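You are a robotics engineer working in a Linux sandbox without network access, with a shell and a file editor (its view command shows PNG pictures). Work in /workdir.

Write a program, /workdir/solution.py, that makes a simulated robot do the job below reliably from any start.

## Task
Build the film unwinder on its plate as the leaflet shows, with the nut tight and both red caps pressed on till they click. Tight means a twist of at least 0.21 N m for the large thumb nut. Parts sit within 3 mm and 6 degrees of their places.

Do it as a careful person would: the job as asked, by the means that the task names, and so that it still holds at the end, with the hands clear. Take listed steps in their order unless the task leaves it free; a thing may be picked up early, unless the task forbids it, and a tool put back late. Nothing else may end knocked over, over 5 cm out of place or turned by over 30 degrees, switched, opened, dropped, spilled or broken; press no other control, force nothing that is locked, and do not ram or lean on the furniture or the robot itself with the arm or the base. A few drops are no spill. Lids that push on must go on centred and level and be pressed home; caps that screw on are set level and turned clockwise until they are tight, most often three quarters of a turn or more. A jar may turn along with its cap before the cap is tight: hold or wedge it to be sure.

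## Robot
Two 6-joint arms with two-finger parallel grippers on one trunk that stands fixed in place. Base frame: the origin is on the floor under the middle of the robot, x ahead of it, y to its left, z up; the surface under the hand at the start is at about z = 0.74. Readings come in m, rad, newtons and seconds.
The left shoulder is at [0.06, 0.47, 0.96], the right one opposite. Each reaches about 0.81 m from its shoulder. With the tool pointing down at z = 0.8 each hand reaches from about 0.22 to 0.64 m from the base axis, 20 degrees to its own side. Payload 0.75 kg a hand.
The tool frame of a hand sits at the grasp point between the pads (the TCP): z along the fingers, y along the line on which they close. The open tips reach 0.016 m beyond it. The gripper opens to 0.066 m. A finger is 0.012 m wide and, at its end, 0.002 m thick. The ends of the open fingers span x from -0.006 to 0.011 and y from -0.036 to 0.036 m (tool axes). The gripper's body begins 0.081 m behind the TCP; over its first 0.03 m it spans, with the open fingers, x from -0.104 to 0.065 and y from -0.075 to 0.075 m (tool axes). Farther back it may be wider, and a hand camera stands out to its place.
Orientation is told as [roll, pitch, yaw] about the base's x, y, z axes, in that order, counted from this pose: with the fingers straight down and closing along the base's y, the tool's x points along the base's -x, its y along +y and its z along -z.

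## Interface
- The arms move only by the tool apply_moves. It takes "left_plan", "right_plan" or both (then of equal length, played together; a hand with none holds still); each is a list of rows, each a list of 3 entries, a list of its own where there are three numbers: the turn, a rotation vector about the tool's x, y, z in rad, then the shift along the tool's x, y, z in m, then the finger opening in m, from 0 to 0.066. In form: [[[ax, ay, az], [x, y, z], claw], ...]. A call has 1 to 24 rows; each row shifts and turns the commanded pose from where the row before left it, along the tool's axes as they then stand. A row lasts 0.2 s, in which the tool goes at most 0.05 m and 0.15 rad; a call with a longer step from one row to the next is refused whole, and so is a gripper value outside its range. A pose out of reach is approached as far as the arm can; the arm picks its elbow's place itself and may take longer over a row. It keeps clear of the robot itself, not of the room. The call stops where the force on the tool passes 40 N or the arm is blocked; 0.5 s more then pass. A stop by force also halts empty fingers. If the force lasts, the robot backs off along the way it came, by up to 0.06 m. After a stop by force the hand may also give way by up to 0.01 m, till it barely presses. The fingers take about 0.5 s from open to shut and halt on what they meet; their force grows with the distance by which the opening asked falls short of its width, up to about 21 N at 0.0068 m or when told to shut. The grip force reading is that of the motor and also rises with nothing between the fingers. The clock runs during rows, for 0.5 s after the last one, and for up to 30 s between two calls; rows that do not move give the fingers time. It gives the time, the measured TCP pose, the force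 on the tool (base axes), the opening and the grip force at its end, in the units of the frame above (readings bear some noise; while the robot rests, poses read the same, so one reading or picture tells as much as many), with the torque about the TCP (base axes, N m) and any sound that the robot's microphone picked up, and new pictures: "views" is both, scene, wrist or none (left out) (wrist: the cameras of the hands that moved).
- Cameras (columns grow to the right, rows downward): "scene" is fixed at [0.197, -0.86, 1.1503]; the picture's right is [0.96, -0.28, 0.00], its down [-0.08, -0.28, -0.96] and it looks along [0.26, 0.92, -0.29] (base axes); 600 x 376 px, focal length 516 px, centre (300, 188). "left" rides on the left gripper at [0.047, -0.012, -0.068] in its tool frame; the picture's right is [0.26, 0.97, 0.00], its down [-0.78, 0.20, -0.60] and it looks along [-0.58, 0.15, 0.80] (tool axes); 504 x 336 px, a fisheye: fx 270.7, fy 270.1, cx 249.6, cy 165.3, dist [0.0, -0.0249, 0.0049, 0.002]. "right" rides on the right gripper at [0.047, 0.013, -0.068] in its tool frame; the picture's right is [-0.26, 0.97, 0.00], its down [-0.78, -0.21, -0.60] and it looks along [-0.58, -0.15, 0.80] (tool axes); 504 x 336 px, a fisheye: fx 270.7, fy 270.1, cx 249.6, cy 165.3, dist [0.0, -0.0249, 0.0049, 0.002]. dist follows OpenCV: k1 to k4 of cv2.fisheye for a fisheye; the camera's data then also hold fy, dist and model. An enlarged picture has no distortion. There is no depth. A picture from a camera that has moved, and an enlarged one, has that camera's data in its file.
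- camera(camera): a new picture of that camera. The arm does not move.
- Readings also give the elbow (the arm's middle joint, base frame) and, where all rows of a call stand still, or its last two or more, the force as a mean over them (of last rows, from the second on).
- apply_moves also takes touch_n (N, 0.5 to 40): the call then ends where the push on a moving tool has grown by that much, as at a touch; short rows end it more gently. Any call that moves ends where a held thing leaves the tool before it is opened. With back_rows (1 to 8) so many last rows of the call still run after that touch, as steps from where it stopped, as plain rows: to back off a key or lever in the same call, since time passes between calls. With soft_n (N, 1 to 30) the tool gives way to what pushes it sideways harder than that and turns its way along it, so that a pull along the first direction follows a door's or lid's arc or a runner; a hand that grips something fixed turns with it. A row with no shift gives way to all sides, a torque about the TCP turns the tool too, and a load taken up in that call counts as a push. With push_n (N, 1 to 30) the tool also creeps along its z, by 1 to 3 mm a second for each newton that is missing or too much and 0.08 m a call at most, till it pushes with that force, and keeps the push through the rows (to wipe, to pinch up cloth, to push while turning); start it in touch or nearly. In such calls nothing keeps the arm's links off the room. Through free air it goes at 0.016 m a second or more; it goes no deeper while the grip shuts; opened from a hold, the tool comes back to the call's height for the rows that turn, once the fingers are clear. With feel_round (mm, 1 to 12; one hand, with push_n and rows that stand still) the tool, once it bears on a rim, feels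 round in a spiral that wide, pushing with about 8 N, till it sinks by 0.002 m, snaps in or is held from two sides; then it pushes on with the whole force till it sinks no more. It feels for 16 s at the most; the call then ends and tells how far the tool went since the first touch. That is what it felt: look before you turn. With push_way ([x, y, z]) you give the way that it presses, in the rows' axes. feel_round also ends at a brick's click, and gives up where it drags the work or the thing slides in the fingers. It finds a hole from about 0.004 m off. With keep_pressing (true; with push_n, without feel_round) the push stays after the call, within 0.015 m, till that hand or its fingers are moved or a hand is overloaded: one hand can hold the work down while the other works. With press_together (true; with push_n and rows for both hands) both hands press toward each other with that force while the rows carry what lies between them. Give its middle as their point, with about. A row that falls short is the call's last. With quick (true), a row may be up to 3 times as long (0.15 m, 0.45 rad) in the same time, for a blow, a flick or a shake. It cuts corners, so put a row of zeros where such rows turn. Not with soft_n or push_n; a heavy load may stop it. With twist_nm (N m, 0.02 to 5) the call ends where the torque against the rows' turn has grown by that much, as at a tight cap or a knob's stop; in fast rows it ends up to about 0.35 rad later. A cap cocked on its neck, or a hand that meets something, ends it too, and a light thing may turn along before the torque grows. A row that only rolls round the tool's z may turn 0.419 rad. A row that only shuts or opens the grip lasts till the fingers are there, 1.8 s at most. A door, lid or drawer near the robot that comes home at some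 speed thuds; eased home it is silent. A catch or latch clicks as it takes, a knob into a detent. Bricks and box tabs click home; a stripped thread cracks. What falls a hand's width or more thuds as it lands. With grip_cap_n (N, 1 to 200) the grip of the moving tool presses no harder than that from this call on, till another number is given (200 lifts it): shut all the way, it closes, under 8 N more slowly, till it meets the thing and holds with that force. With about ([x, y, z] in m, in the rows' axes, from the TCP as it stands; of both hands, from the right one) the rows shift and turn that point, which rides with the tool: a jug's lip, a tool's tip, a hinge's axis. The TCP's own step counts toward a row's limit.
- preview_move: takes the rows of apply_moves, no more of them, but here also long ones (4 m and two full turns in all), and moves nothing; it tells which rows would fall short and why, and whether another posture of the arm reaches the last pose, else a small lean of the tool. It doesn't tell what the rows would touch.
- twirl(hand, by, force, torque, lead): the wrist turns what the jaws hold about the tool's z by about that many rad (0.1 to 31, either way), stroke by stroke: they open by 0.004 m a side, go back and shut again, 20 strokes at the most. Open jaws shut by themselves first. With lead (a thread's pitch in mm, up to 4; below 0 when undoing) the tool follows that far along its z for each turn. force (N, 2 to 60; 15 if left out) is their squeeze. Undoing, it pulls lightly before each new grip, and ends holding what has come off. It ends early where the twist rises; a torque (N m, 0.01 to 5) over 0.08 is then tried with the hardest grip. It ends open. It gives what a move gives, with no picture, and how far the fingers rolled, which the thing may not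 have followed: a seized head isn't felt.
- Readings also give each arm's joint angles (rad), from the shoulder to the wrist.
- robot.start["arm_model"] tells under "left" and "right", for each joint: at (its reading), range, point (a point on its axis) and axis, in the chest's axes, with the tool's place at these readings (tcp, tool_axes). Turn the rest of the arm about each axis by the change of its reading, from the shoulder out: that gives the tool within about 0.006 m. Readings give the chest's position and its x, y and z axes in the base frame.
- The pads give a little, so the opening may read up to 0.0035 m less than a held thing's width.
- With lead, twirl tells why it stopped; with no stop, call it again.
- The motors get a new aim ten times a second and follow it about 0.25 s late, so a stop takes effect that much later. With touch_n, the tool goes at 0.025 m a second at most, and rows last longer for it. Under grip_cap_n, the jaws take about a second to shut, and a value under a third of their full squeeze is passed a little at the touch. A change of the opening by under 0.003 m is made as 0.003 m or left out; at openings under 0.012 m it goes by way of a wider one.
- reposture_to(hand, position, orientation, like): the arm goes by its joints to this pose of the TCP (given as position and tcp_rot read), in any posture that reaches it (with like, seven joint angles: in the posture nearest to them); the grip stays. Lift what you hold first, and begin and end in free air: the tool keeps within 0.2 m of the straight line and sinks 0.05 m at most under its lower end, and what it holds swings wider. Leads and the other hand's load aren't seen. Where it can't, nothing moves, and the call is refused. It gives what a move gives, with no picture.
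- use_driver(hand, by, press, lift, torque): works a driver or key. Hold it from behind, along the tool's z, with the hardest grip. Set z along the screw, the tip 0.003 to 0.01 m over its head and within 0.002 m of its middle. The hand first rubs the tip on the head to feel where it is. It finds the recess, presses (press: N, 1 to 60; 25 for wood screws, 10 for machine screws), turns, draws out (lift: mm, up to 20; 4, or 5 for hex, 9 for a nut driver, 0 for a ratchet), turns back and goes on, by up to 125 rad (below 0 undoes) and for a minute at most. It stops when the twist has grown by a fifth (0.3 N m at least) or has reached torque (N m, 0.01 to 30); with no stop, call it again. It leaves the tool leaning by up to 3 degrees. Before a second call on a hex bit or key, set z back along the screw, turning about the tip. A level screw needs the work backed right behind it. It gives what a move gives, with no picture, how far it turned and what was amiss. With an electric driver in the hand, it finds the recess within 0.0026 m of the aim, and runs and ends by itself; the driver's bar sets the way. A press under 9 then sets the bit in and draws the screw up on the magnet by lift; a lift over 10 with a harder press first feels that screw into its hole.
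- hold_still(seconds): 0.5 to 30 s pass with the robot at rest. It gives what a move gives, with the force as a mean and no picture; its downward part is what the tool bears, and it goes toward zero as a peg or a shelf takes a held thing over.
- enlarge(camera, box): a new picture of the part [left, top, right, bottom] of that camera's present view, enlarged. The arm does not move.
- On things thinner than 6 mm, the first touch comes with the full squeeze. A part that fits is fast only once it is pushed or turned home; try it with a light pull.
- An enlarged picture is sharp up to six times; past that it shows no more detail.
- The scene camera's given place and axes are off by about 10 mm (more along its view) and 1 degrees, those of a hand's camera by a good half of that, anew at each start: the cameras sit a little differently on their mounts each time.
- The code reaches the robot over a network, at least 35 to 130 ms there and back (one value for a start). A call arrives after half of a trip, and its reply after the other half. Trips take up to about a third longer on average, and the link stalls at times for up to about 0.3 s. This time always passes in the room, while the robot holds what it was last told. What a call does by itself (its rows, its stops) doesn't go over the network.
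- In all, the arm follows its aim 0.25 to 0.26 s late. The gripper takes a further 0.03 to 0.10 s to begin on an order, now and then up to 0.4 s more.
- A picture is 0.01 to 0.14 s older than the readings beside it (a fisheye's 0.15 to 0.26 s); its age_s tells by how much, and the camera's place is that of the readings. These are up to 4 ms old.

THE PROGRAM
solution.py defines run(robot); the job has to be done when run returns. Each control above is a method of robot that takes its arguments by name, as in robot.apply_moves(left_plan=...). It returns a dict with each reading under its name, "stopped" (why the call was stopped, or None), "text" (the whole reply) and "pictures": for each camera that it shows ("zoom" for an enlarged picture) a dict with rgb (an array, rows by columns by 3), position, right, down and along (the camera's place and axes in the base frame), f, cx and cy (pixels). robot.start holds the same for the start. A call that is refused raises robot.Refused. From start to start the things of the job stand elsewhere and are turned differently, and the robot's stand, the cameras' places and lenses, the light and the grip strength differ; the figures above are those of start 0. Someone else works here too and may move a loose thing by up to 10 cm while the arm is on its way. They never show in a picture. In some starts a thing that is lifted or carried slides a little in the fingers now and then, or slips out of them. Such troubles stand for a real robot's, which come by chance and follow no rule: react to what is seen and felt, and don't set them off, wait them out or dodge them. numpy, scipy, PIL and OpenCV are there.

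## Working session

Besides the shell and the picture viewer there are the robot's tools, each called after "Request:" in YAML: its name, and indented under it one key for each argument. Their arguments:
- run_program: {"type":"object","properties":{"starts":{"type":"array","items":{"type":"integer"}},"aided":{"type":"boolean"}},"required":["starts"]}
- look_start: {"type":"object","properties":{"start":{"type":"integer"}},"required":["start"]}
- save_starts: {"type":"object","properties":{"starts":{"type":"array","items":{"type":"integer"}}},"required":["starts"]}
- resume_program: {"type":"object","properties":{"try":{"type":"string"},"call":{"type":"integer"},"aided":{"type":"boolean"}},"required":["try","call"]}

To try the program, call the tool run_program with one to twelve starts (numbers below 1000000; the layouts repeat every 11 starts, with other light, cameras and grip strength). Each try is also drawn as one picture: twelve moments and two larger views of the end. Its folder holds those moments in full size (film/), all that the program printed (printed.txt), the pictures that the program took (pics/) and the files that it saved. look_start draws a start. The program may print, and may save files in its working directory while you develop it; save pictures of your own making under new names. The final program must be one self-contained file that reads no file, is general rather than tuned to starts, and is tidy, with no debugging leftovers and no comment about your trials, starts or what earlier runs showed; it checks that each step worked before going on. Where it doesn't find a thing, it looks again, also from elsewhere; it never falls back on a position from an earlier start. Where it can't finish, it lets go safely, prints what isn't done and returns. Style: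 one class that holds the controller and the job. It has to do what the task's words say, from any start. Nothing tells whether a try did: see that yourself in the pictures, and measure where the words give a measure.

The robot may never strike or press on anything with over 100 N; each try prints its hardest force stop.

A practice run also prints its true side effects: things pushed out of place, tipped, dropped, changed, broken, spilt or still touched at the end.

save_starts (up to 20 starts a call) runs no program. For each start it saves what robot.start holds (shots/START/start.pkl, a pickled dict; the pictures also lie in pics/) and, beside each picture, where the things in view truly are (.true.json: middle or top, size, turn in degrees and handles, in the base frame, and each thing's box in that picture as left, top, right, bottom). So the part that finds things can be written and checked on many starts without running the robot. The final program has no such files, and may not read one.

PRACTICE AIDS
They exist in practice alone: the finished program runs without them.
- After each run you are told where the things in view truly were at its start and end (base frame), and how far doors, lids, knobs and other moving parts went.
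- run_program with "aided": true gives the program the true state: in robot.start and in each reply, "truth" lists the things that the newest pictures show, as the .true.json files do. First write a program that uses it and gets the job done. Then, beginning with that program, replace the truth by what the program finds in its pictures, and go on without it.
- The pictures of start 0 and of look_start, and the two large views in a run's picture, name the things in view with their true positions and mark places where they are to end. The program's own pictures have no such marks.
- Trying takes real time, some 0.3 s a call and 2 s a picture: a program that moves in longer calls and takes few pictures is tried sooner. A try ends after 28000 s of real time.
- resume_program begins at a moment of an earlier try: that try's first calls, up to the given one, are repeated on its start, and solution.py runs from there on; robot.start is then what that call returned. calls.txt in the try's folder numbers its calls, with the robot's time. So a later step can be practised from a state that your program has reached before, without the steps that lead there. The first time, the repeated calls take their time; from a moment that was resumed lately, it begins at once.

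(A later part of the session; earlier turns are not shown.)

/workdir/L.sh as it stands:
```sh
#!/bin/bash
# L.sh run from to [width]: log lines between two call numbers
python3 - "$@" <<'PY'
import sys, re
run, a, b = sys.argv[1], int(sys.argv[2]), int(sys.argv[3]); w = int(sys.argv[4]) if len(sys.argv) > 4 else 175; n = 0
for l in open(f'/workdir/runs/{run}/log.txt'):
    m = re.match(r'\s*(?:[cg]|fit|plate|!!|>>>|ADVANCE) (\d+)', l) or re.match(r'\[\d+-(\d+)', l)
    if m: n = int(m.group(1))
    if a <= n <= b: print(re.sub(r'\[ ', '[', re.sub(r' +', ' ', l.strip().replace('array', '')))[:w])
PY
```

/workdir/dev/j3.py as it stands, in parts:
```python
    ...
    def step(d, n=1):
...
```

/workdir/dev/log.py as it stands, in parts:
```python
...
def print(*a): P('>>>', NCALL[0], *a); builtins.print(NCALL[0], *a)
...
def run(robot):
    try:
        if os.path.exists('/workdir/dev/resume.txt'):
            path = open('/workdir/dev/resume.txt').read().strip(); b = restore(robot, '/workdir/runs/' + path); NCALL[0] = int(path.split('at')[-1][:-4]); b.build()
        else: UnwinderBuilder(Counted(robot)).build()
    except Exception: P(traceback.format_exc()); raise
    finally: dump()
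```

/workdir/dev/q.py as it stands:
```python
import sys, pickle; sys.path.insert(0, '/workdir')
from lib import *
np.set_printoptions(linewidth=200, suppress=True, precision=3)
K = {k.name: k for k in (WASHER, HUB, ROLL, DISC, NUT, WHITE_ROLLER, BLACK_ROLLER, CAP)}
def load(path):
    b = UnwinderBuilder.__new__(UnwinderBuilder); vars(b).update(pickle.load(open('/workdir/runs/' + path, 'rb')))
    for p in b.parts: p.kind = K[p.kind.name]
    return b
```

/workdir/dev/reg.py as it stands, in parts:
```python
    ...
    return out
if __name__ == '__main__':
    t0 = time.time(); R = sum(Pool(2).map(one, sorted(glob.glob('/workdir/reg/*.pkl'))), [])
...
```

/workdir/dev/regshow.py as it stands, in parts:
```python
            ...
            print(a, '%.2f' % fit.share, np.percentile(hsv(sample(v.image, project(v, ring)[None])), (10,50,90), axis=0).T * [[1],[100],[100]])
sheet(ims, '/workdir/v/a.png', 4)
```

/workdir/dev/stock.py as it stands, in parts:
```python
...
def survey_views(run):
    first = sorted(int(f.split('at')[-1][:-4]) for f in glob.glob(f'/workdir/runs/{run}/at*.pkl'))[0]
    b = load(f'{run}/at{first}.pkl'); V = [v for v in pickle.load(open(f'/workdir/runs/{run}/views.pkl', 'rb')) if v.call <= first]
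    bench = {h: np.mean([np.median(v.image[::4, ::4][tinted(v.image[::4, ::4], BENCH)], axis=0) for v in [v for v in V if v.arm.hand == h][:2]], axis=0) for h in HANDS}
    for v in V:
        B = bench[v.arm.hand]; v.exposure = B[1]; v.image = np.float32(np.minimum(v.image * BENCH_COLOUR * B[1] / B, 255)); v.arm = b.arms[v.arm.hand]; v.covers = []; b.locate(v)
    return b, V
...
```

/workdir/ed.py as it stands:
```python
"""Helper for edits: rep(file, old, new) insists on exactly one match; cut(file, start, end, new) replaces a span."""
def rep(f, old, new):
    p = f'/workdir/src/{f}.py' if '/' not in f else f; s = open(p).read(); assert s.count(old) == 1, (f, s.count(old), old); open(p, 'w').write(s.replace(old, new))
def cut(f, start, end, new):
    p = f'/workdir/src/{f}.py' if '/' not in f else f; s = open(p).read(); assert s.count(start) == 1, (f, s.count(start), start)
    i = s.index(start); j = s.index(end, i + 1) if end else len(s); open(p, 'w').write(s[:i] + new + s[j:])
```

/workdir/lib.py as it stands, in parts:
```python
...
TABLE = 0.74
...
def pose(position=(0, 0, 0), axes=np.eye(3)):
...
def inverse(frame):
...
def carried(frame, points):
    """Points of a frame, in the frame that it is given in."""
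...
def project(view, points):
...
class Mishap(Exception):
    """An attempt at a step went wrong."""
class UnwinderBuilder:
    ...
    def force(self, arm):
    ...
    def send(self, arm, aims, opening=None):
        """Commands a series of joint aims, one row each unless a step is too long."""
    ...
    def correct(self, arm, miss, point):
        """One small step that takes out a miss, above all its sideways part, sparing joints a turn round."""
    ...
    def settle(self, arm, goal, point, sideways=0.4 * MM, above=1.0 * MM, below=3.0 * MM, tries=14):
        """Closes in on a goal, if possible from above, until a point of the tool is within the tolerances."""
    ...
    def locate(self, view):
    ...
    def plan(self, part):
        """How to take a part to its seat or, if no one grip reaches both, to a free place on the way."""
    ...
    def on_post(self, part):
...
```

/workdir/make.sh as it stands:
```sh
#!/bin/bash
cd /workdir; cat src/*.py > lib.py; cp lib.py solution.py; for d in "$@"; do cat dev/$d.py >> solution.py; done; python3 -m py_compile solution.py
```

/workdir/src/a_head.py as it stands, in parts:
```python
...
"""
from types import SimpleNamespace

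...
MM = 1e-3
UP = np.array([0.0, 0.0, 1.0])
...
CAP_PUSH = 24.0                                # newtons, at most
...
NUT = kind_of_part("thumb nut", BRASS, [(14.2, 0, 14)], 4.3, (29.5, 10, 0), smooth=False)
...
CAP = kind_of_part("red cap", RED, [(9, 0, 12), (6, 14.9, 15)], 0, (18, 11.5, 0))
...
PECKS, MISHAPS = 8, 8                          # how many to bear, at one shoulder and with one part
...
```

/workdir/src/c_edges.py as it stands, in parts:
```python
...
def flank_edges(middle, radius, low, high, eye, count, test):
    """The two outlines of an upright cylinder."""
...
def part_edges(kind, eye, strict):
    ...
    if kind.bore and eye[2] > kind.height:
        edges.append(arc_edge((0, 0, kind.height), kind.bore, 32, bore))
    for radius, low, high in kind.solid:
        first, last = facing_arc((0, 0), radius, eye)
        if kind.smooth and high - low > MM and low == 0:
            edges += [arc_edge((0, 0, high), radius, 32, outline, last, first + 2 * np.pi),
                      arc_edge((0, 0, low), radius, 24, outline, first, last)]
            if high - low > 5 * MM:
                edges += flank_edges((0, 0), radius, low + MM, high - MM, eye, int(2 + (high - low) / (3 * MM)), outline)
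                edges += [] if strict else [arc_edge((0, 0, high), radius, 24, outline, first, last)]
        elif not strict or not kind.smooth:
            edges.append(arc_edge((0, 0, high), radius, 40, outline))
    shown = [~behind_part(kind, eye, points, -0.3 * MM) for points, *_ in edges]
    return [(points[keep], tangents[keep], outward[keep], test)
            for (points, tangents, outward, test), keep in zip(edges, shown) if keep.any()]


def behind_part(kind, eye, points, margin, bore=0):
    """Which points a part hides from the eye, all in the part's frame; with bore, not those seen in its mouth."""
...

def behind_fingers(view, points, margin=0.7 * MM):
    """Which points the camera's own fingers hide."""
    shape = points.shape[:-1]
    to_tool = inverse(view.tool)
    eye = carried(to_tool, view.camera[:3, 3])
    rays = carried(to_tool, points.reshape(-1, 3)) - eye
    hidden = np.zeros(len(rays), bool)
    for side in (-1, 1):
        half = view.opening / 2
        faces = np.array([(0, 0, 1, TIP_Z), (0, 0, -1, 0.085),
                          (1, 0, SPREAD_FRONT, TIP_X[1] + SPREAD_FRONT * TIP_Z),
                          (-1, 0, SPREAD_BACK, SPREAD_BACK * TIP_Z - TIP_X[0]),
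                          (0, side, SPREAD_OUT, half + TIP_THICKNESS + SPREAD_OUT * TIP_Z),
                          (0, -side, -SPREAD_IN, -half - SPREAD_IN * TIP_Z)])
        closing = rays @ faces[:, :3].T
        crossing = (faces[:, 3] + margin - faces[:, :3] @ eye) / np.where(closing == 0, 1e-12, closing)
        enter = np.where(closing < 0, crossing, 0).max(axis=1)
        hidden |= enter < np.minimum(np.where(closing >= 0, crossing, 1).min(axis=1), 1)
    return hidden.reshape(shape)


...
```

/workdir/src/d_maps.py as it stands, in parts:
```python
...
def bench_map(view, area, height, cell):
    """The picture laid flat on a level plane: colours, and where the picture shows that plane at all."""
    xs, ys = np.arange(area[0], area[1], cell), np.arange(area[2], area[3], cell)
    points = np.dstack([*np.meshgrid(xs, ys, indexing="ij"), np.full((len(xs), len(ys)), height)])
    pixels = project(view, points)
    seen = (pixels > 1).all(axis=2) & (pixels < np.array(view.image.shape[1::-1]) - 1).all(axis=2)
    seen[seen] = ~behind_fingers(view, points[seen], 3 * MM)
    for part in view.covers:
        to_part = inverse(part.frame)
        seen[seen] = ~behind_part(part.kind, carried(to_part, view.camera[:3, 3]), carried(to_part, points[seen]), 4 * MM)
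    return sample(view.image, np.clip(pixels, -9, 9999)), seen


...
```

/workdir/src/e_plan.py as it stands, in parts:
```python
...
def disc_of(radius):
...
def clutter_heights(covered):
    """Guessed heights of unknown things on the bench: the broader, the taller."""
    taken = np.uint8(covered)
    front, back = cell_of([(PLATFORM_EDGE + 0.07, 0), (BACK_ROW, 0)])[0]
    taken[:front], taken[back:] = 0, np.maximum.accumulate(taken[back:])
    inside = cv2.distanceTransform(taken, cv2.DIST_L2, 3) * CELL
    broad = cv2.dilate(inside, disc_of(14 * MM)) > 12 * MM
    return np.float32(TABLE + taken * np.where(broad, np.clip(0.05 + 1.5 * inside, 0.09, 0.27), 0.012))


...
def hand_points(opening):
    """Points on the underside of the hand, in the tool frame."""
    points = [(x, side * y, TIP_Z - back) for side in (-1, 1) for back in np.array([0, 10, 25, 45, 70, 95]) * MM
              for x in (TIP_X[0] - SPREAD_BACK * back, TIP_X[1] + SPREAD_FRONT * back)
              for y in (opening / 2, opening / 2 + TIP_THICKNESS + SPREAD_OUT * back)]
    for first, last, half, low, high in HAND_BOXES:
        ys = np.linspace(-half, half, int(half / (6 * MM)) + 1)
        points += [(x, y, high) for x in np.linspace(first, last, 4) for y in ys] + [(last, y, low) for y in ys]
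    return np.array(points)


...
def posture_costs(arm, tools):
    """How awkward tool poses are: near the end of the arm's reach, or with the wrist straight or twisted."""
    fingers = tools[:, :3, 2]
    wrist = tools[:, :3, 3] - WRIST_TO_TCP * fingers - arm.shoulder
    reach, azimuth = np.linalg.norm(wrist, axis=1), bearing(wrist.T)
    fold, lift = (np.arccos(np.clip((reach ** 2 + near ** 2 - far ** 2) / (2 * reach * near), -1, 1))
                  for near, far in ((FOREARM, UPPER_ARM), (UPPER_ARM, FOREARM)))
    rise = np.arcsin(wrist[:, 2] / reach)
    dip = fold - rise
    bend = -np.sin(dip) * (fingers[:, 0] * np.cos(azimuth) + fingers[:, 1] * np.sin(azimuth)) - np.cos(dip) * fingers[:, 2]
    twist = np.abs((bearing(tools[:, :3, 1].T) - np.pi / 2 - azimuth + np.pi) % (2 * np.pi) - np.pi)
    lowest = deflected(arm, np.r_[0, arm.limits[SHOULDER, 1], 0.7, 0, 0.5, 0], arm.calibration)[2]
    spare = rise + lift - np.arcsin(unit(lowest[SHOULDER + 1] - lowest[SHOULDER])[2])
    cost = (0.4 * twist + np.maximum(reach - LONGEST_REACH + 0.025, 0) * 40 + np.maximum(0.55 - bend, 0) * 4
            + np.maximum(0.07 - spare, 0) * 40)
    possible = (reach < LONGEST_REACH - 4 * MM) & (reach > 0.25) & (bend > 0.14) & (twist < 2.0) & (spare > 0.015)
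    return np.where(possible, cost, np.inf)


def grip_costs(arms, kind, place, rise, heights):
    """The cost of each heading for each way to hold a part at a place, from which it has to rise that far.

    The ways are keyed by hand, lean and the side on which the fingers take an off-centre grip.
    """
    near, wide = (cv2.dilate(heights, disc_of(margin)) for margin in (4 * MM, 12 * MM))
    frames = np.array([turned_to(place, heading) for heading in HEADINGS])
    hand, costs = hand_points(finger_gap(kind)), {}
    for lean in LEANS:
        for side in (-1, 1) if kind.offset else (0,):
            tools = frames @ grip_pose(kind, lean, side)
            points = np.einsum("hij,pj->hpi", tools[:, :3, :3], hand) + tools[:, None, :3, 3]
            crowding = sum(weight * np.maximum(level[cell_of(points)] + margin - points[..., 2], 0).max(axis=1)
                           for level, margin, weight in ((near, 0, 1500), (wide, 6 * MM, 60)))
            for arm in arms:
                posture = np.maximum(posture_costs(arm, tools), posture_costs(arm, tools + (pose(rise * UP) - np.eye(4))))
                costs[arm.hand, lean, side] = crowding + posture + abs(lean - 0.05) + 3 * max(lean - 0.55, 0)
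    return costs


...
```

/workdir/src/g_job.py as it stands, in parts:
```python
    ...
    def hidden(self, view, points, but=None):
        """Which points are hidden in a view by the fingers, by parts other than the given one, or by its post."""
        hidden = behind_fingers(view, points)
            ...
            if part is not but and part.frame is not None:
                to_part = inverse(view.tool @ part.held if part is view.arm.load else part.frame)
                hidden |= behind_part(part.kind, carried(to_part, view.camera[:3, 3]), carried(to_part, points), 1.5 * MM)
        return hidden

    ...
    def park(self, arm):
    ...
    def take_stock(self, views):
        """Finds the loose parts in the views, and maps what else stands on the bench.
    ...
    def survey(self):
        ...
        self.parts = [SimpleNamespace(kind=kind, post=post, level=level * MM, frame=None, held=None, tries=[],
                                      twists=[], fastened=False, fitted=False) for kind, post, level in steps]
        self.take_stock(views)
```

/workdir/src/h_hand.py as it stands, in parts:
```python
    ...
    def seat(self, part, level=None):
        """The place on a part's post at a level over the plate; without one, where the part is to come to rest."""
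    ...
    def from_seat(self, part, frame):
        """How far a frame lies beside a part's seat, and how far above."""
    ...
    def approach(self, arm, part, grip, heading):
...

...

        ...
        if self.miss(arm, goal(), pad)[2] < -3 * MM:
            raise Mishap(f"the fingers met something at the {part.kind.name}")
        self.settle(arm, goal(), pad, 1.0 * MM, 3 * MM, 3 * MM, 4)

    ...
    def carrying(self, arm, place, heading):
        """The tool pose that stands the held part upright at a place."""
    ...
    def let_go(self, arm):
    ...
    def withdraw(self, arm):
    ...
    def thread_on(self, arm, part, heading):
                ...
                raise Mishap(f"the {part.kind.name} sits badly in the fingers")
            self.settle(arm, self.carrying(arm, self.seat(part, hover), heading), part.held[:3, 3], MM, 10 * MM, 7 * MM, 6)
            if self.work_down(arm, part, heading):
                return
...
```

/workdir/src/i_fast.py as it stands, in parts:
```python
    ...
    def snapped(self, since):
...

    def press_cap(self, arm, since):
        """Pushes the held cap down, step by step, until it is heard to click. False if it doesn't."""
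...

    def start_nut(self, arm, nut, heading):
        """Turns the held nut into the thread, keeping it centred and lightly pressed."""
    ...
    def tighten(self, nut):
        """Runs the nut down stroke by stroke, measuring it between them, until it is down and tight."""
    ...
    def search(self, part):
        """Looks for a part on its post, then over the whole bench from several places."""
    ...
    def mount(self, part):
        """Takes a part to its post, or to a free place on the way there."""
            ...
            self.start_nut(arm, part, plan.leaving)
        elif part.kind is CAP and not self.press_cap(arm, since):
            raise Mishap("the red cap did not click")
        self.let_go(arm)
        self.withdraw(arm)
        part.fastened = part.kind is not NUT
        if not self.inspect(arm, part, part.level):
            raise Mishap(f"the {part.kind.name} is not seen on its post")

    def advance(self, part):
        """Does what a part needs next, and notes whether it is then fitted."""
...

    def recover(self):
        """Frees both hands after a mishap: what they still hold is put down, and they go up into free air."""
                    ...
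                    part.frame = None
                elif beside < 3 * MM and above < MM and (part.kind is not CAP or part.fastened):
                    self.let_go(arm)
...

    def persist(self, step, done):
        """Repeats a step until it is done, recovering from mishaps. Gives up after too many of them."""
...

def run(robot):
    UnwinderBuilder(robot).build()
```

```bash
cd /workdir && ls runs/025_start41 | head -50; grep -n "Mishap\|plan \|ADVANCE" runs/025_start41/log.txt | tail -30
```

```text
at103.pkl
at157.pkl
at214.pkl
at262.pkl
at310.pkl
at475.pkl
at48.pkl
at532.pkl
at591.pkl
at607.pkl
at623.pkl
at637.pkl
at651.pkl
at665.pkl
at698.pkl
at753.pkl
at801.pkl
calls.txt
film
film.png
log.txt
pics
printed.txt
solution.py
views.pkl
418:ADVANCE 310 thumb nut
631:ADVANCE 475 white roller
632:[475-475 t=580] plan  ('white roller', 'right', [0.6, 0.0, 2.06, 0.6, -0.45], None)
698:ADVANCE 532 white roller
699:ADVANCE 532 black roller
700:[532-532 t=630] plan  ('black roller', 'right', [0.08, 0.0, 0.1, 0.45, 0.6], None)
768:ADVANCE 591 black roller
769:ADVANCE 591 red cap
770:[591-591 t=680] plan  ('red cap', 'left', [0.68, 0.0, 8.17, -0.15, -0.3], array([ 0.4, -0.1,  0.7]))
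788:>>> 606 Mishap: the fingers met something at the red cap
791:ADVANCE 607 red cap
792:[607-607 t=700] plan  ('red cap', 'left', [0.68, 0.0, 9.67, -0.15, -0.3], array([ 0.4, -0.1,  0.7]))
809:>>> 622 Mishap: the fingers met something at the red cap
812:ADVANCE 623 red cap
813:[623-623 t=714] plan  ('red cap', 'left', [0.68, 0.0, 11.16, -0.15, -0.3], array([ 0.4, -0.1,  0.7]))
829:>>> 636 Mishap: the fingers met something at the red cap
832:ADVANCE 637 red cap
833:[637-637 t=728] plan  ('red cap', 'left', [0.68, 0.0, 12.68, -0.15, -0.3], array([ 0.4, -0.1,  0.7]))
849:>>> 650 Mishap: the fingers met something at the red cap
852:ADVANCE 651 red cap
853:[651-651 t=742] plan  ('red cap', 'left', [0.68, 0.0, 14.18, -0.15, -0.3], array([ 0.4, -0.1,  0.7]))
869:>>> 664 Mishap: the fingers met something at the red cap
872:ADVANCE 665 red cap
873:[665-665 t=756] plan  ('red cap', 'left', [0.83, 0.0, 15.49, -0.0, -2.4], array([ 0.3, -0. ,  0.7]))
928:ADVANCE 698 red cap
929:[698-698 t=791] plan  ('red cap', 'right', [0.08, 0.0, 0.15, 1.05, 0.6], None)
990:ADVANCE 753 red cap
991:ADVANCE 753 red cap
992:[753-753 t=844] plan  ('red cap', 'right', [0.45, 0.0, 1.73, 0.6, 1.5], None)
1046:ADVANCE 801 red cap
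```

View /workdir/runs/025_start41/film.png

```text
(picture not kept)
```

```bash
cd /workdir && ./L.sh 025_start41 591 700 200 | grep -v "^c \|fit " | head -80; ls runs/025_start41/film runs/025_start41/pics | head -40
```

```text
[589-591 t=680] inspect True ('black roller', ([-32. , -61.2, -0.9]))
ADVANCE 591 black roller
ADVANCE 591 red cap
[591-591 t=680] plan ('red cap', 'left', [0.68, 0.0, 8.17, -0.15, -0.3], ([0.4, -0.1, 0.7]))
g 592 r to [452. -166.3 930. ] miss [-0.2 -0.1 1.2 -8.2 11.5 -1.4] lead [0.7 -37.8 -22.6 -1.2 30.2 -6.8] q3 1.36 F [0.1 0.2 -5.9] edges [-45.6 -3.2]
g 593 r to [270. -350. 1000.] miss [2.4 -0.5 -0.4 -25.7 36.7 -7. ] lead [-6.8 -8.3 -27.3 -5.5 42.6 -7. ] q3 2.17 F [6. 4.3 -0.4] edges [-45.6 -3.2]
g 594 l to [514.6 74.1 870. ] miss [0.5 4.4 -9.1 14.3 6.2 -4.9] lead [2.4 11.3 0.6 -17.4 -8. 10.9] q3 1.34 F [-6.2 8. 0.7] edges [-33.9 5.5]
[594-596 t=689] measure
g 597 l to [601.5 61.2 801.4] miss [-0.2 2.2 -5.1 7.1 5.3 3.1] lead [-3.5 12.6 7. -11.6 -7.6 3.8] q3 0.86 F [1.4 -2.2 3.6] edges [-33.9 8. ]
[597-598 t=692] settle True [0.4 0.8 -3.7 5.3 2.3 5.2]
[598-600 t=693] measure
[600-601 t=694] settle True [1.1 -0.1 -2.2 -0.6 -6. 5.5]
[601-606 t=698] lower False [-1.3 0. -14.1 -4.9 6.1 5.1]
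>>> 606 Mishap: the fingers met something at the red cap
g 607 l to [602.9 61.9 890. ] miss [1.4 -0.9 5.5 -8.1 -7.1 1.1] lead [1.6 -37.7 -10.2 -5.8 6.6 0.6] q3 0.80 F [0.3 0.1 -4.5] edges [-35.2 12.4]
[606-607 t=700] recover
ADVANCE 607 red cap
[607-607 t=700] plan ('red cap', 'left', [0.68, 0.0, 9.67, -0.15, -0.3], ([0.4, -0.1, 0.7]))
g 608 l to [514.5 75.1 870. ] miss [-2.5 -0.1 -4.1 4.1 1.6 -3.3] lead [5.2 -33.1 12.3 -18.2 -4.8 14.9] q3 1.35 F [9.8 -10.1 -2.1] edges [-34.5 12.4]
[608-610 t=703] measure
g 611 l to [601.3 61.4 801.2] miss [0.6 1.5 -0.8 4.7 -1.4 -2.1] lead [-2.2 12.3 5.6 -14.1 -4. 6.3] q3 0.86 F [1.8 -3.2 3.1] edges [-34.5 12.4]
[611-612 t=706] settle True [1.7 0.4 -0.3 0.2 -6. -1. ]
[612-614 t=707] measure
[614-616 t=708] settle True [-1.3 -0.4 -2.9 -5.9 6.7 5.2]
[616-622 t=713] lower False [-0.4 1.5 -14.5 5.4 -0.3 0.7]
>>> 622 Mishap: the fingers met something at the red cap
g 623 l to [601.9 60.7 890. ] miss [1.7 -2.6 7.2 -6.5 -9.6 -0.5] lead [-1.3 -33.7 -15.9 -5.2 8.5 -7.1] q3 0.82 F [-0.6 -0.5 -4.4] edges [-34.2 8.9]
[622-623 t=714] recover
ADVANCE 623 red cap
[623-623 t=714] plan ('red cap', 'left', [0.68, 0.0, 11.16, -0.15, -0.3], ([0.4, -0.1, 0.7]))
g 624 l to [514.4 75.2 870. ] miss [-1.9 0.6 -3.5 0. 1.3 3.5] lead [5.6 -33.2 12.5 -18.7 -4.1 14.6] q3 1.35 F [8.9 -9.6 -2.6] edges [-33.8 8.9]
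[624-626 t=718] measure
g 627 l to [601.4 61.3 801.1] miss [1.5 1.2 -1.8 4.7 -1.4 2. ] lead [-2.1 15.9 -2.5 -14.1 1.8 8.1] q3 0.87 F [1.4 -1.7 4.1] edges [-33.8 11.4]
[627-628 t=721] settle True [0.6 -0.8 -1.5 -1.5 -5.7 0.7]
[628-630 t=722] measure
[630-631 t=723] settle True [0.3 -0.4 -3. -3.5 -3.6 1.1]
[631-636 t=726] lower False [-1. -0.4 -13.8 4.5 3.5 -9.3]
>>> 636 Mishap: the fingers met something at the red cap
g 637 l to [602.6 62.1 890. ] miss [0.2 0.3 5.5 -7.9 -6.1 6. ] lead [-1.5 -44.6 5.9 -6.5 -5.1 -3.1] q3 0.79 F [0.4 0.6 -5.4] edges [-37.6 11.7]
[636-637 t=728] recover
ADVANCE 637 red cap
[637-637 t=728] plan ('red cap', 'left', [0.68, 0.0, 12.68, -0.15, -0.3], ([0.4, -0.1, 0.7]))
g 638 l to [514.4 74.9 870. ] miss [0. -0. -1.4 3.9 -0.5 5.7] lead [4.9 -32.6 9.7 -16.3 -3.6 10.3] q3 1.36 F [9. -9.2 -2.3] edges [-35.8 11.7]
[638-640 t=731] measure
g 641 l to [601.4 61.1 801.2] miss [0.3 1. -0.4 3.1 -1.2 -4.3] lead [-2.2 9.8 10.2 -12.2 -7.6 4.5] q3 0.86 F [1.3 -2.4 3.3] edges [-35.8 11. ]
[641-642 t=734] settle True [0.3 0.8 -3.4 4. -1.5 -0.5]
[642-644 t=735] measure
[644-645 t=736] settle True [0.5 0.4 -2.9 0.9 -2.3 -2.8]
[645-650 t=740] lower False [0.3 0.8 -13. -4.4 -0.9 5.3]
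>>> 650 Mishap: the fingers met something at the red cap
g 651 l to [601.3 61.1 890. ] miss [3.6 -1.5 6.6 -6.4 -12.6 0.1] lead [-0.3 -31.8 -15.6 -7.1 4.9 -3.6] q3 0.82 F [0.5 0.3 -4.7] edges [-34.4 12.5]
[650-651 t=742] recover
ADVANCE 651 red cap
[651-651 t=742] plan ('red cap', 'left', [0.68, 0.0, 14.18, -0.15, -0.3], ([0.4, -0.1, 0.7]))
g 652 l to [514.3 75.1 870. ] miss [-2. 1.1 -3.1 3.5 -2.2 3.5] lead [7.4 -34.6 14.7 -27.7 -4. 22.2] q3 1.35 F [8.1 -9.6 -3.7] edges [-34.5 12.5]
[652-654 t=745] measure
g 655 l to [601.6 61.3 801.1] miss [2.6 0. 2.1 2.7 -9.2 3.3] lead [-0.7 17.4 -5.5 -19.8 3.3 12. ] q3 0.88 F [-2.5 1. 2.3] edges [-34.5 14.3]
[655-656 t=748] settle True [-0.8 -0. -1.6 -2.9 0.5 -4. ]
[656-658 t=749] measure
[658-660 t=751] settle True [0.8 1.1 -2.6 2.4 -1.4 7.4]
[660-664 t=754] lower False [-0.2 -0.6 -12.6 -0.5 2.2 -4. ]
>>> 664 Mishap: the fingers met something at the red cap
g 665 l to [601.9 62.5 890. ] miss [0.8 -1.8 4.3 -11. -10.6 -1.8] lead [-2.1 -41.1 3.4 -3.2 -9.1 -6.8] q3 0.80 F [-0.7 -0.7 -5.4] edges [-36.8 9.6]
[664-665 t=756] recover
ADVANCE 665 red cap
[665-665 t=756] plan ('red cap', 'left', [0.83, 0.0, 15.49, -0.0, -2.4], ([0.3, -0. , 0.7]))
g 666 l to [479.7 60.9 870. ] miss [-0.5 2.3 -3.8 8.2 -4. 12.7] lead [4.8 -29.4 14.1 -19.8 2.3 17.5] q3 1.42 F [7.6 -10.4 -3.6] edges [-34.2 9.6]
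[666-668 t=759] measure
g 669 l to [599.5 60. 800.1] miss [1.7 1.6 -0.7 3. -2.6 0.4] lead [-3.5 12.3 -0.5 -14.7 -3.4 7.9] q3 0.90 F [-6.6 5.4 2.9] edges [-34.2 10.5]
[669-670 t=762] settle True [0.6 -0.5 -1.1 -0.4 -4.9 2.9]
[670-672 t=763] measure
[672-673 t=764] settle True [-0. -0.1 -2.6 -0.3 -5.1 3. ]
[673-680 t=770] lower True [0.5 -0.6 1.8 1.4 -4.7 1. ]
[680-680 t=770] settle True [0.5 -0.6 1.8 1.4 -4.7 1. ]
[680-681 t=771] grip width 16.9 force 28.0
g 682 l to [599.8 61.3 850.1] miss [0.4 -1.1 5.5 -9.5 -12. 0.1] lead [-1.3 -44.6 10.7 -17.3 -7.5 17.2] q3 0.90 F [-0.5 0.1 -5.2] edges [-37.8 8.1]
g 683 l to [316.2 -34.4 850.1] miss [-0.5 -3.3 3.4 -15.7 2.3 -13.5] lead [4.8 15.9 -10.6 -5.3 6.7 0. ] q3 1.11 F [-8.8 9.7 1.4] edges [-37.8 8.1]
g 684 l to [316.2 -34.4 781.1] miss [0.3 -0.2 -3.9 -5.4 5.5 3. ] lead [1.9 18.1 -7.6 9. -2. -9.2] q3 1.08 F [-7.4 9.5 3.1] edges [-37.8 11.6]
[684-686 t=780] settle True [-0.8 0.9 -3. 6. 1.8 1.5]
[686-688 t=781] gauge True
runs/025_start41/film:
00_0s.png
01_38s.png
02_78s.png
03_113s.png
04_158s.png
05_218s.png
06_299s.png
07_414s.png
08_572s.png
09_669s.png
10_783s.png
11_890s.png

runs/025_start41/pics:
000_left.json
000_left.png
000_right.json
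000_right.png
000_scene.json
000_scene.png
003_zoom.json
003_zoom.png
006_zoom.json
006_zoom.png
010_zoom.json
010_zoom.png
013_zoom.json
013_zoom.png
018_zoom.json
018_zoom.png
022_zoom.json
022_zoom.png
025_zoom.json
025_zoom.png
029_zoom.json
029_zoom.png
032_zoom.json
032_zoom.png
036_zoom.json
```

```bash
cd /workdir && cat > dev/panel.py <<'E'
import sys; sys.path.insert(0,'/workdir/dev')
from q import *
b = load('025_start41/at591.pkl')
V = pickle.load(open('/workdir/runs/025_start41/views.pkl','rb'))
ims=[]
for v in V:
    if v.arm.hand!='left' or v.call>48: continue
    v.arm = b.arms['left']; b.locate(v)
    im = np.ascontiguousarray(v.image[..., ::-1])
    p = project(v, np.array([0.58,0.2,0.8]))
    if not (0<p[0]<im.shape[1] and 0<p[1]<im.shape[0]): continue
    for z,c in ((0.74,(0,255,0)),(0.80,(0,255,255)),(0.83,(0,0,255)),(0.86,(255,0,255))):
        pts = np.array([(0.565,0.4,z),(0.565,0.14,z),(0.66,0.14,z)])
        cv2.polylines(im,[np.int32(project(v,pts))],False,c,1)
    cv2.putText(im,str(v.call),(5,20),0,0.7,(0,0,255),2)
    ims.append(cv2.resize(im,(640,int(640*im.shape[0]/im.shape[1]))))
print(len(ims),[i.shape for i in ims])
H=max(i.shape[0] for i in ims)
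ims=[np.pad(i,((0,H-i.shape[0]),(0,0),(0,0))) for i in ims[:4]]
while len(ims)<4: ims.append(np.zeros_like(ims[0]))
cv2.imwrite('/workdir/v/a.png',np.vstack([np.hstack(ims[:2]),np.hstack(ims[2:4])]))
E
python3 dev/panel.py
```

```text
2 [(640, 640, 3), (640, 640, 3)]
```

View /workdir/v/a.png

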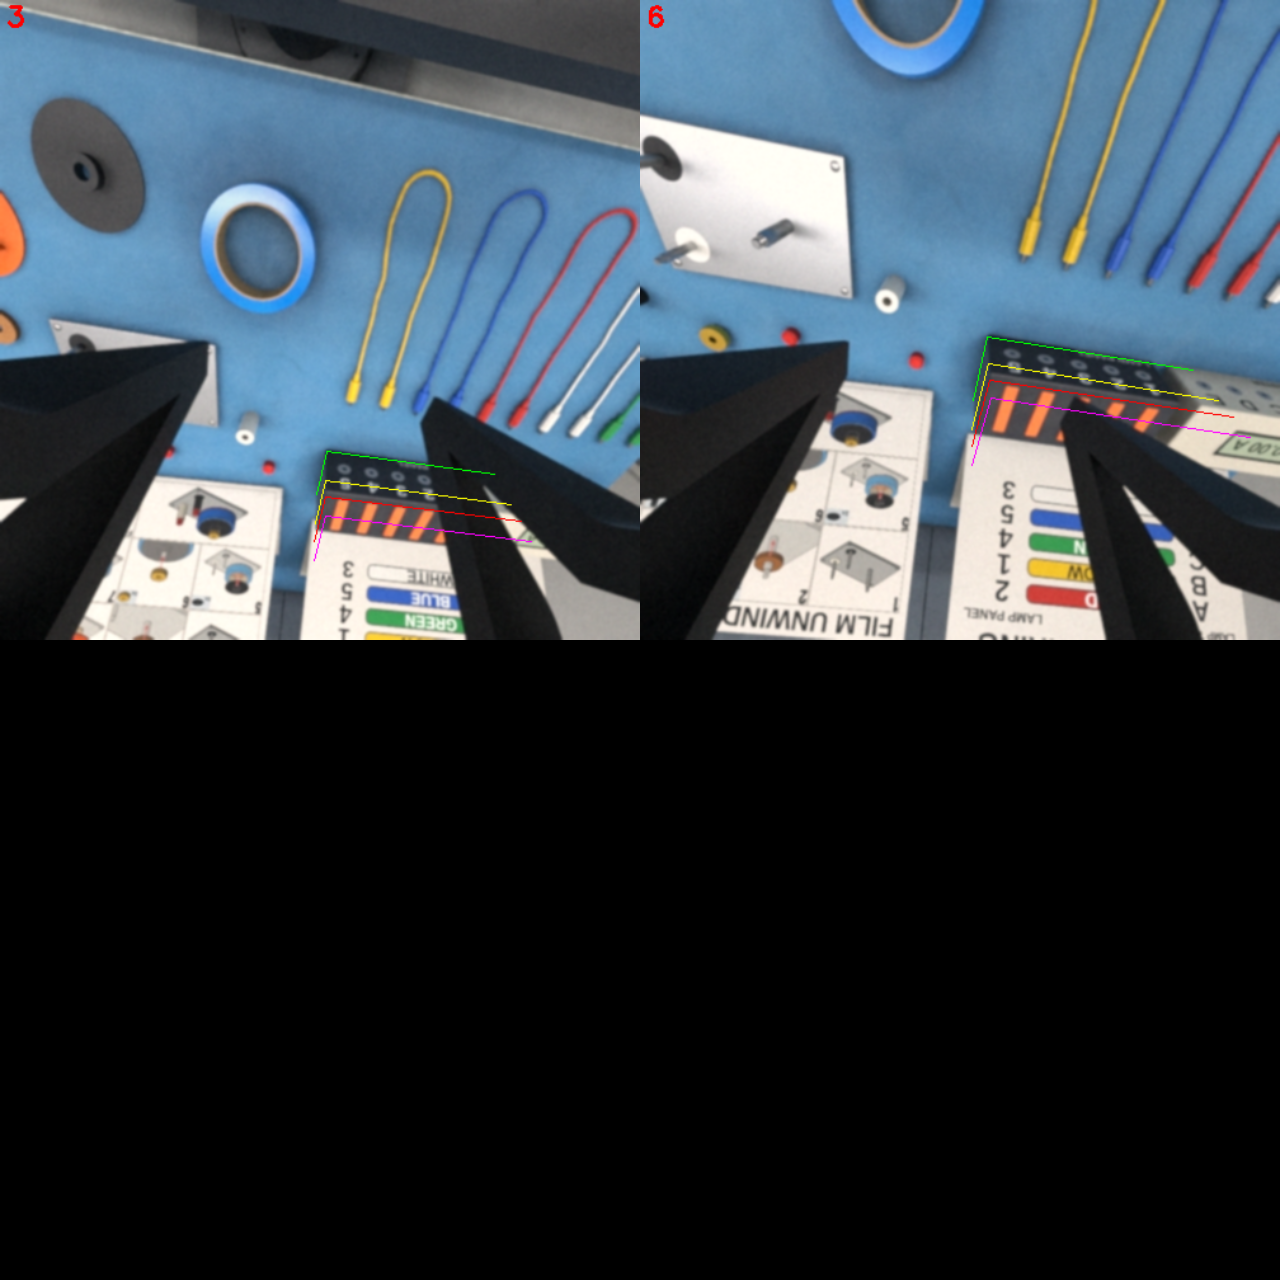

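```bash
cd /workdir && cat > dev/plans.py <<'E'
import sys, glob, time, re; sys.path.insert(0,'/workdir/dev')
from q import *
import lib
from multiprocessing import Pool
base = float(sys.argv[2]) if len(sys.argv) > 2 else None
def one(d):
    out = []
    seen = set()
    for f in sorted(glob.glob(d + '/at*.pkl'), key=lambda s: int(re.findall(r'at(\d+)', s)[0])):
        b = load(f.split('runs/')[1])
        part = next((p for p in b.parts if not p.fitted), None)
        if part is None or part.frame is None or b.on_post(part): continue
        i = b.parts.index(part) if False else [id(p) for p in b.parts].index(id(part))
        if i in seen: continue
        seen.add(i); part.tries = []
        if base: b.clutter = np.where(b.clutter > TABLE + 0.05, np.maximum(b.clutter, TABLE + base), b.clutter).astype(np.float32)
        t = time.process_time()
        try:
            r = b.plan(part)
            if r.cost > 1.5: out.append('%s@%d,%d %s l%.2f h%.2f/%.2f c%.1f%s' % (part.kind.name.split()[-1], *(part.frame[:2, 3] * 1e3), r.way[0][0], r.way[1], r.taking, r.leaving, r.cost, '' if r.stop is None else ' RELAY %.0fs' % (time.process_time() - t)))
        except Mishap as m: out.append(str(m))
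    return d.split('start')[1] + ': ' + ' | '.join(out)
if __name__ == '__main__':
    with Pool(4) as p:
        for s in p.map(one, sorted(glob.glob('/workdir/runs/' + sys.argv[1]))): print(s)
E
nproc; ./make.sh log; time python3 dev/plans.py '025_*'
```

```text
2
39: roller@562,6 r l0.60 h0.75/-0.60 c2.3
40: nut@632,105 l l0.68 h-1.20/0.45 c5.1 | roller@568,-122 r l0.53 h-0.00/0.75 c1.7 | cap@410,-64 r l0.53 h-0.15/0.75 c1.9
41: roller@524,29 r l0.60 h0.60/-0.45 c2.1 | cap@608,59 l l0.68 h-0.15/-0.30 c8.2 RELAY 1s | cap@602,-88 r l0.45 h0.60/1.50 c1.7
42: nut@530,159 l l0.60 h0.45/-0.30 c2.8 | roller@492,89 r l0.68 h0.90/-0.45 c2.9 | cap@444,128 r l0.68 h1.05/1.50 c3.8
43: washer@654,-146 r l0.53 h0.90/-0.00 c2.6 | nut@476,12 r l0.38 h0.60/1.20 c1.6
44: washer@630,-162 r l0.45 h0.15/0.15 c1.8 | cap@612,-52 r l0.68 h1.05/1.65 c4.4
45: cap@442,-54 r l0.53 h-0.15/0.75 c1.6 | cap@634,81 l l0.75 h-1.20/-1.65 c7.3
46: disc@516,63 l l0.60 h0.15/-0.90 c2.1 | cap@624,-190 r l0.30 h0.15/0.60 c1.6
47: washer@612,-66 r l0.53 h0.60/0.15 c2.3 | cap@510,136 l l0.08 h-0.60/-1.05 c4.6 RELAY 1s | cap@554,142 l l0.68 h0.45/-1.05 c3.0
48: washer@216,-134 r l-0.30 h0.15/2.10 c2.2
49: washer@540,35 l l0.53 h-1.05/-0.90 c2.2 | nut@588,-60 r l0.45 h0.60/1.20 c2.5
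real	0m7.336s
user	0m13.732s
sys	0m0.259s
```

```bash
cd /workdir && python3 - <<'E'
from ed import *
rep('src/e_plan.py', """        ys = np.linspace(-half, half, int(half / (6 * MM)) + 1)
        points += [(x, y, high) for x in np.linspace(first, last, 4) for y in ys] + [(last, y, low) for y in ys]
""", """        xs, ys = (np.linspace(a, b, int((b - a) / (9 * MM)) + 2) for a, b in ((first, last), (-half, half)))
        points += [(x, y, high) for x in xs for y in ys] + [(last, y, low) for y in ys]
""")
E
./make.sh log; time python3 dev/plans.py '025_*'; echo; python3 dev/plans.py '025_*' 0.105; echo;  python3 dev/plans.py '025_*' 0.12
```

```text
39: roller@562,6 r l0.60 h0.75/-0.60 c2.3
40: nut@632,105 l l0.68 h-1.20/0.45 c5.1 | roller@568,-122 r l0.53 h-0.00/0.75 c1.7 | cap@410,-64 r l0.53 h-0.15/0.75 c1.9
41: roller@524,29 r l0.60 h0.60/-0.45 c2.1 | cap@608,59 l l0.75 h-0.00/-2.10 c9.2 RELAY 2s | cap@602,-88 r l0.45 h0.60/1.50 c1.7
42: nut@530,159 l l0.60 h0.45/-0.30 c2.8 | roller@492,89 r l0.68 h0.90/-0.45 c2.9 | cap@444,128 r l0.68 h1.05/1.50 c3.8
43: washer@654,-146 r l0.53 h0.90/-0.00 c2.6 | nut@476,12 r l0.38 h0.60/1.20 c1.6
44: washer@630,-162 r l0.45 h0.15/0.15 c1.8 | cap@612,-52 r l0.68 h1.05/1.65 c4.4
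45: cap@442,-54 r l0.53 h-0.15/0.75 c1.6 | cap@634,81 l l0.75 h-1.20/-1.65 c7.3
46: disc@516,63 l l0.60 h0.15/-0.90 c2.1 | cap@624,-190 r l0.30 h0.15/0.60 c1.6
47: washer@612,-66 r l0.53 h0.60/0.15 c2.3 | cap@510,136 l l0.08 h-0.60/-1.05 c4.6 RELAY 2s | cap@554,142 l l0.68 h0.45/-1.05 c3.0
48: washer@216,-134 r l-0.30 h0.15/2.10 c2.2
49: washer@540,35 l l0.53 h-1.05/-0.90 c2.2 | nut@588,-60 r l0.45 h0.60/1.20 c2.5

39: roller@562,6 r l0.60 h0.75/-0.60 c2.3
40: nut@632,105 l l0.68 h-1.20/0.45 c5.1 | roller@568,-122 r l0.53 h-0.15/0.75 c1.7 | cap@410,-64 r l0.53 h-0.15/0.75 c1.9
41: roller@524,29 r l0.60 h0.60/-0.45 c2.1 | cap@608,59 l l0.75 h-0.00/-2.10 c10.0 RELAY 2s | cap@602,-88 r l0.45 h0.60/1.50 c1.7
42: nut@530,159 l l0.60 h0.45/-0.30 c2.8 | roller@492,89 r l0.68 h0.90/-0.45 c2.9 | cap@444,128 r l0.68 h1.05/1.50 c3.8
43: washer@654,-146 r l0.53 h0.90/-0.00 c2.6 | nut@476,12 r l0.38 h0.60/1.20 c1.6
44: washer@630,-162 r l0.45 h0.15/0.15 c1.8 | cap@612,-52 r l0.68 h1.05/1.65 c4.4
45: roller@588,-140 r l0.53 h-0.30/0.75 c1.5 | cap@442,-54 r l0.53 h-0.15/0.75 c1.6 | cap@634,81 l l0.75 h-1.20/-1.65 c7.3
46: disc@516,63 l l0.60 h0.15/-0.90 c2.1 | cap@624,-190 r l0.30 h0.15/0.60 c1.6
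47: washer@612,-66 r l0.53 h0.60/0.15 c2.3 | cap@510,136 l l0.08 h-0.00/-1.05 c4.8 RELAY 2s | cap@554,142 l l0.68 h0.45/-1.05 c3.0
48: washer@216,-134 r l-0.30 h0.15/2.10 c2.2
49: washer@540,35 l l0.53 h-0.75/-0.90 c2.2 | nut@588,-60 r l0.45 h0.60/1.20 c2.5

39: roller@562,6 r l0.60 h0.75/-0.60 c2.3
40: nut@632,105 l l0.68 h-1.20/0.45 c5.1 | roller@568,-122 r l0.53 h-0.30/0.75 c1.8 | cap@410,-64 r l0.53 h-0.15/0.75 c1.9
41: roller@524,29 r l0.60 h0.60/-0.45 c2.1 | cap@608,59 l l0.75 h-0.00/-2.10 c10.9 RELAY 1s | cap@602,-88 r l0.45 h0.60/1.50 c1.7
42: nut@530,159 l l0.60 h0.45/-0.30 c2.8 | roller@492,89 r l0.68 h0.90/-0.45 c2.9 | cap@444,128 r l0.68 h1.05/1.50 c3.8
43: washer@654,-146 r l0.53 h0.90/-0.00 c2.6 | nut@476,12 r l0.38 h0.60/1.20 c1.6
44: washer@630,-162 r l0.45 h0.15/0.15 c1.8 | cap@612,-52 r l0.68 h1.05/1.65 c4.4
45: roller@588,-140 r l0.53 h-0.30/0.75 c1.5 | cap@442,-54 r l0.53 h-0.15/0.75 c1.6 | cap@634,81 l l0.75 h-1.20/-1.65 c7.3
46: disc@516,63 l l0.60 h0.15/-0.90 c2.1 | cap@624,-190 r l0.30 h-0.00/0.60 c1.9
47: washer@612,-66 r l0.53 h0.60/0.15 c2.3 | cap@510,136 l l0.08 h-0.00/-1.05 c4.8 RELAY 2s | cap@554,142 l l0.68 h0.45/-1.05 c3.0
48: washer@216,-134 r l-0.30 h0.15/2.10 c2.2
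49: washer@540,35 l l0.53 h-0.75/-0.90 c2.2 | nut@588,-60 r l0.45 h0.60/1.20 c2.5
real	0m9.709s
user	0m18.515s
sys	0m0.251s
```

```bash
cd /workdir && python3 - <<'E'
from ed import *
rep('src/e_plan.py', "np.clip(0.05 + 1.5 * inside, 0.09, 0.27), 0.012))\n", """np.clip(0.05 + 1.5 * inside, 0.115, 0.27), 0.012))


def grown(heights):
    \"\"\"The same map, with the tall things on it somewhat wider and taller.\"\"\"
    tall = np.where(heights > TABLE + 0.05, heights + 0.02, TABLE)
    return np.maximum(heights, cv2.dilate(np.float32(tall), disc_of(6 * MM)))
""")
rep('src/h_hand.py', """            raise Mishap(f"the fingers met something at the {part.kind.name}")""",
"""            self.clutter = grown(self.clutter)
            raise Mishap(f"the hand met something at the {part.kind.name}")""")
cut('src/i_fast.py', "    def persist(self, step, done):", "def run(robot):", '''    def persist(self, step):
        """Repeats a step until it says that it is done, recovering from mishaps. Gives up after too many."""
        mishaps, upset = [], False
        for _ in range(4 * MISHAPS):
            try:
                if upset:
                    self.recover()
                    upset = False
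                if step():
                    return
            except Mishap as mishap:
                print(f"Mishap: {mishap}.")
                mishaps.append(mishap)
                upset = True
                if len(mishaps) >= MISHAPS:
                    raise
        raise Mishap("the work makes no progress")

    def clear_hands(self):
        self.recover()
        for arm in self.arms.values():
            self.park(arm)
        return True

    def build(self):
        try:
            self.persist(self.survey)
            for part in self.parts:
                self.persist(partial(self.advance, part))
            print("The film unwinder is built.")
        except Mishap as mishap:
            missing = [part.kind.name for part in self.parts if not part.fitted] or ["all parts"]
            print(f"Giving up: {mishap}. Not fitted: {', '.join(missing)}.")
        try:
            self.persist(self.clear_hands)
        except Mishap as mishap:
            print(f"The hands could not be parked: {mishap}.")


''')
cut('src/i_fast.py', "    def advance(self, part):", "    def recover(self):", '''    def is_home(self, part):
        """Whether a part was last seen down on its seat and, if it is a cap, was heard to click."""
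        down = self.on_post(part) and self.from_seat(part, part.frame)[1] < 2.5 * MM
        return down and (part.clicked or part.kind is not CAP)

    def advance(self, part):
        """Does what a part needs next. True once it is fitted."""
        if part.fitted:
            return True
        if part.frame is None:
            self.search(part)
        elif part.kind is NUT and self.on_post(part):
            self.tighten(part)
            part.fitted = True
        elif self.is_home(part):
            part.frame, part.fitted = pose(self.seat(part)), True
        else:
            self.mount(part)
        return part.fitted

''')
rep('src/i_fast.py', """        elif part.kind is CAP and not self.press_cap(arm, since):
            raise Mishap("the red cap did not click")
        self.let_go(arm)
        self.withdraw(arm)
        part.fastened = part.kind is not NUT
""", """        elif part.kind is CAP:
            self.press_cap(arm, part, since)
        self.let_go(arm)
        self.withdraw(arm)
""")
cut('src/i_fast.py', "    def press_cap(self, arm, since):", "    def start_nut(", '''    def press_cap(self, arm, cap, since):
        """Pushes the held cap down, step by step, until it is heard to click."""
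        easy = arm.aim
        for _ in range(20):
            if self.snapped(since) or self.force(arm)[2] > CAP_PUSH:
                break
            self.correct(arm, np.r_[-1.5 * MM * UP, 0, 0, 0], cap.held[:3, 3])
        self.send(arm, [easy])
        cap.clicked = self.snapped(since)
        if not cap.clicked:
            raise Mishap("the red cap did not click")

''')
rep('src/i_fast.py', "(part.kind is not CAP or part.fastened)", "(part.clicked or part.kind is not CAP)")
rep('src/g_job.py', "twists=[], fastened=False, fitted=False) for kind, post, level in steps]\n        self.take_stock(views)", "twists=[], clicked=False, fitted=False) for kind, post, level in steps]\n        self.take_stock(views)\n        return True")
rep('src/a_head.py', "from types import SimpleNamespace", "from functools import partial\nfrom types import SimpleNamespace")
E
tail -c 300 src/g_job.py; grep -n fastened src/*.py; ./make.sh log; awk 'length>120{print FILENAME": "FNR": "length}' src/*.py
```

```text
ite, 45), (CAP, black, 45)]
        self.parts = [SimpleNamespace(kind=kind, post=post, level=level * MM, frame=None, held=None, tries=[],
                                      twists=[], clicked=False, fitted=False) for kind, post, level in steps]
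        self.take_stock(views)
        return True
src/c_edges.py: 126: 121
src/d_maps.py: 13: 122
src/e_plan.py: 83: 123
src/e_plan.py: 108: 122
src/g_job.py: 22: 122
src/h_hand.py: 219: 123
```

```bash
cd /workdir && python3 - <<'E'
from ed import *
rep('src/c_edges.py', """                edges += flank_edges((0, 0), radius, low + MM, high - MM, eye, int(2 + (high - low) / (3 * MM)), outline)
""", """                count = int(2 + (high - low) / (3 * MM))
                edges += flank_edges((0, 0), radius, low + MM, high - MM, eye, count, outline)
""")
rep('src/d_maps.py', """        to_part = inverse(part.frame)
        seen[seen] = ~behind_part(part.kind, carried(to_part, view.camera[:3, 3]), carried(to_part, points[seen]), 4 * MM)
""", """        seen[seen] = ~behind_placed_part(view, part.kind, part.frame, points[seen], 4 * MM)
""")
rep('src/c_edges.py', """def behind_fingers(view, points, margin=0.7 * MM):""", """def behind_placed_part(view, kind, frame, points, margin):
    \"\"\"Which points a part with this frame hides in a view.\"\"\"
    to_part = inverse(frame)
    return behind_part(kind, carried(to_part, view.camera[:3, 3]), carried(to_part, points), margin)


def behind_fingers(view, points, margin=0.7 * MM):""")
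rep('src/g_job.py', """                to_part = inverse(view.tool @ part.held if part is view.arm.load else part.frame)
                hidden |= behind_part(part.kind, carried(to_part, view.camera[:3, 3]), carried(to_part, points), 1.5 * MM)
""", """                frame = view.tool @ part.held if part is view.arm.load else part.frame
                hidden |= behind_placed_part(view, part.kind, frame, points, 1.5 * MM)
""")
rep('src/e_plan.py', """    bend = -np.sin(dip) * (fingers[:, 0] * np.cos(azimuth) + fingers[:, 1] * np.sin(azimuth)) - np.cos(dip) * fingers[:, 2]
""", """    outwards = fingers[:, 0] * np.cos(azimuth) + fingers[:, 1] * np.sin(azimuth)
    bend = -np.sin(dip) * outwards - np.cos(dip) * fingers[:, 2]
""")
rep('src/e_plan.py', """            for arm in arms:
                posture = np.maximum(posture_costs(arm, tools), posture_costs(arm, tools + (pose(rise * UP) - np.eye(4))))
""", """            for arm in arms:
                posture = np.maximum(posture_costs(arm, tools), posture_costs(arm, pose(rise * UP) @ tools))
""")
rep('src/h_hand.py', """            self.settle(arm, self.carrying(arm, self.seat(part, hover), heading), part.held[:3, 3], MM, 10 * MM, 7 * MM, 6)
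""", """            goal = self.carrying(arm, self.seat(part, hover), heading)
            self.settle(arm, goal, part.held[:3, 3], MM, 10 * MM, 7 * MM, 6)
""")
rep('dev/log.py', "def advance(self, part):\n    save", "def advance(self, part):\n    if part.fitted: return True\n    save")
E
./make.sh log;  awk 'length>120{print FILENAME": "FNR": "length}' src/*.py; cp -r src bak/src_026
```

```text
(no output)
```

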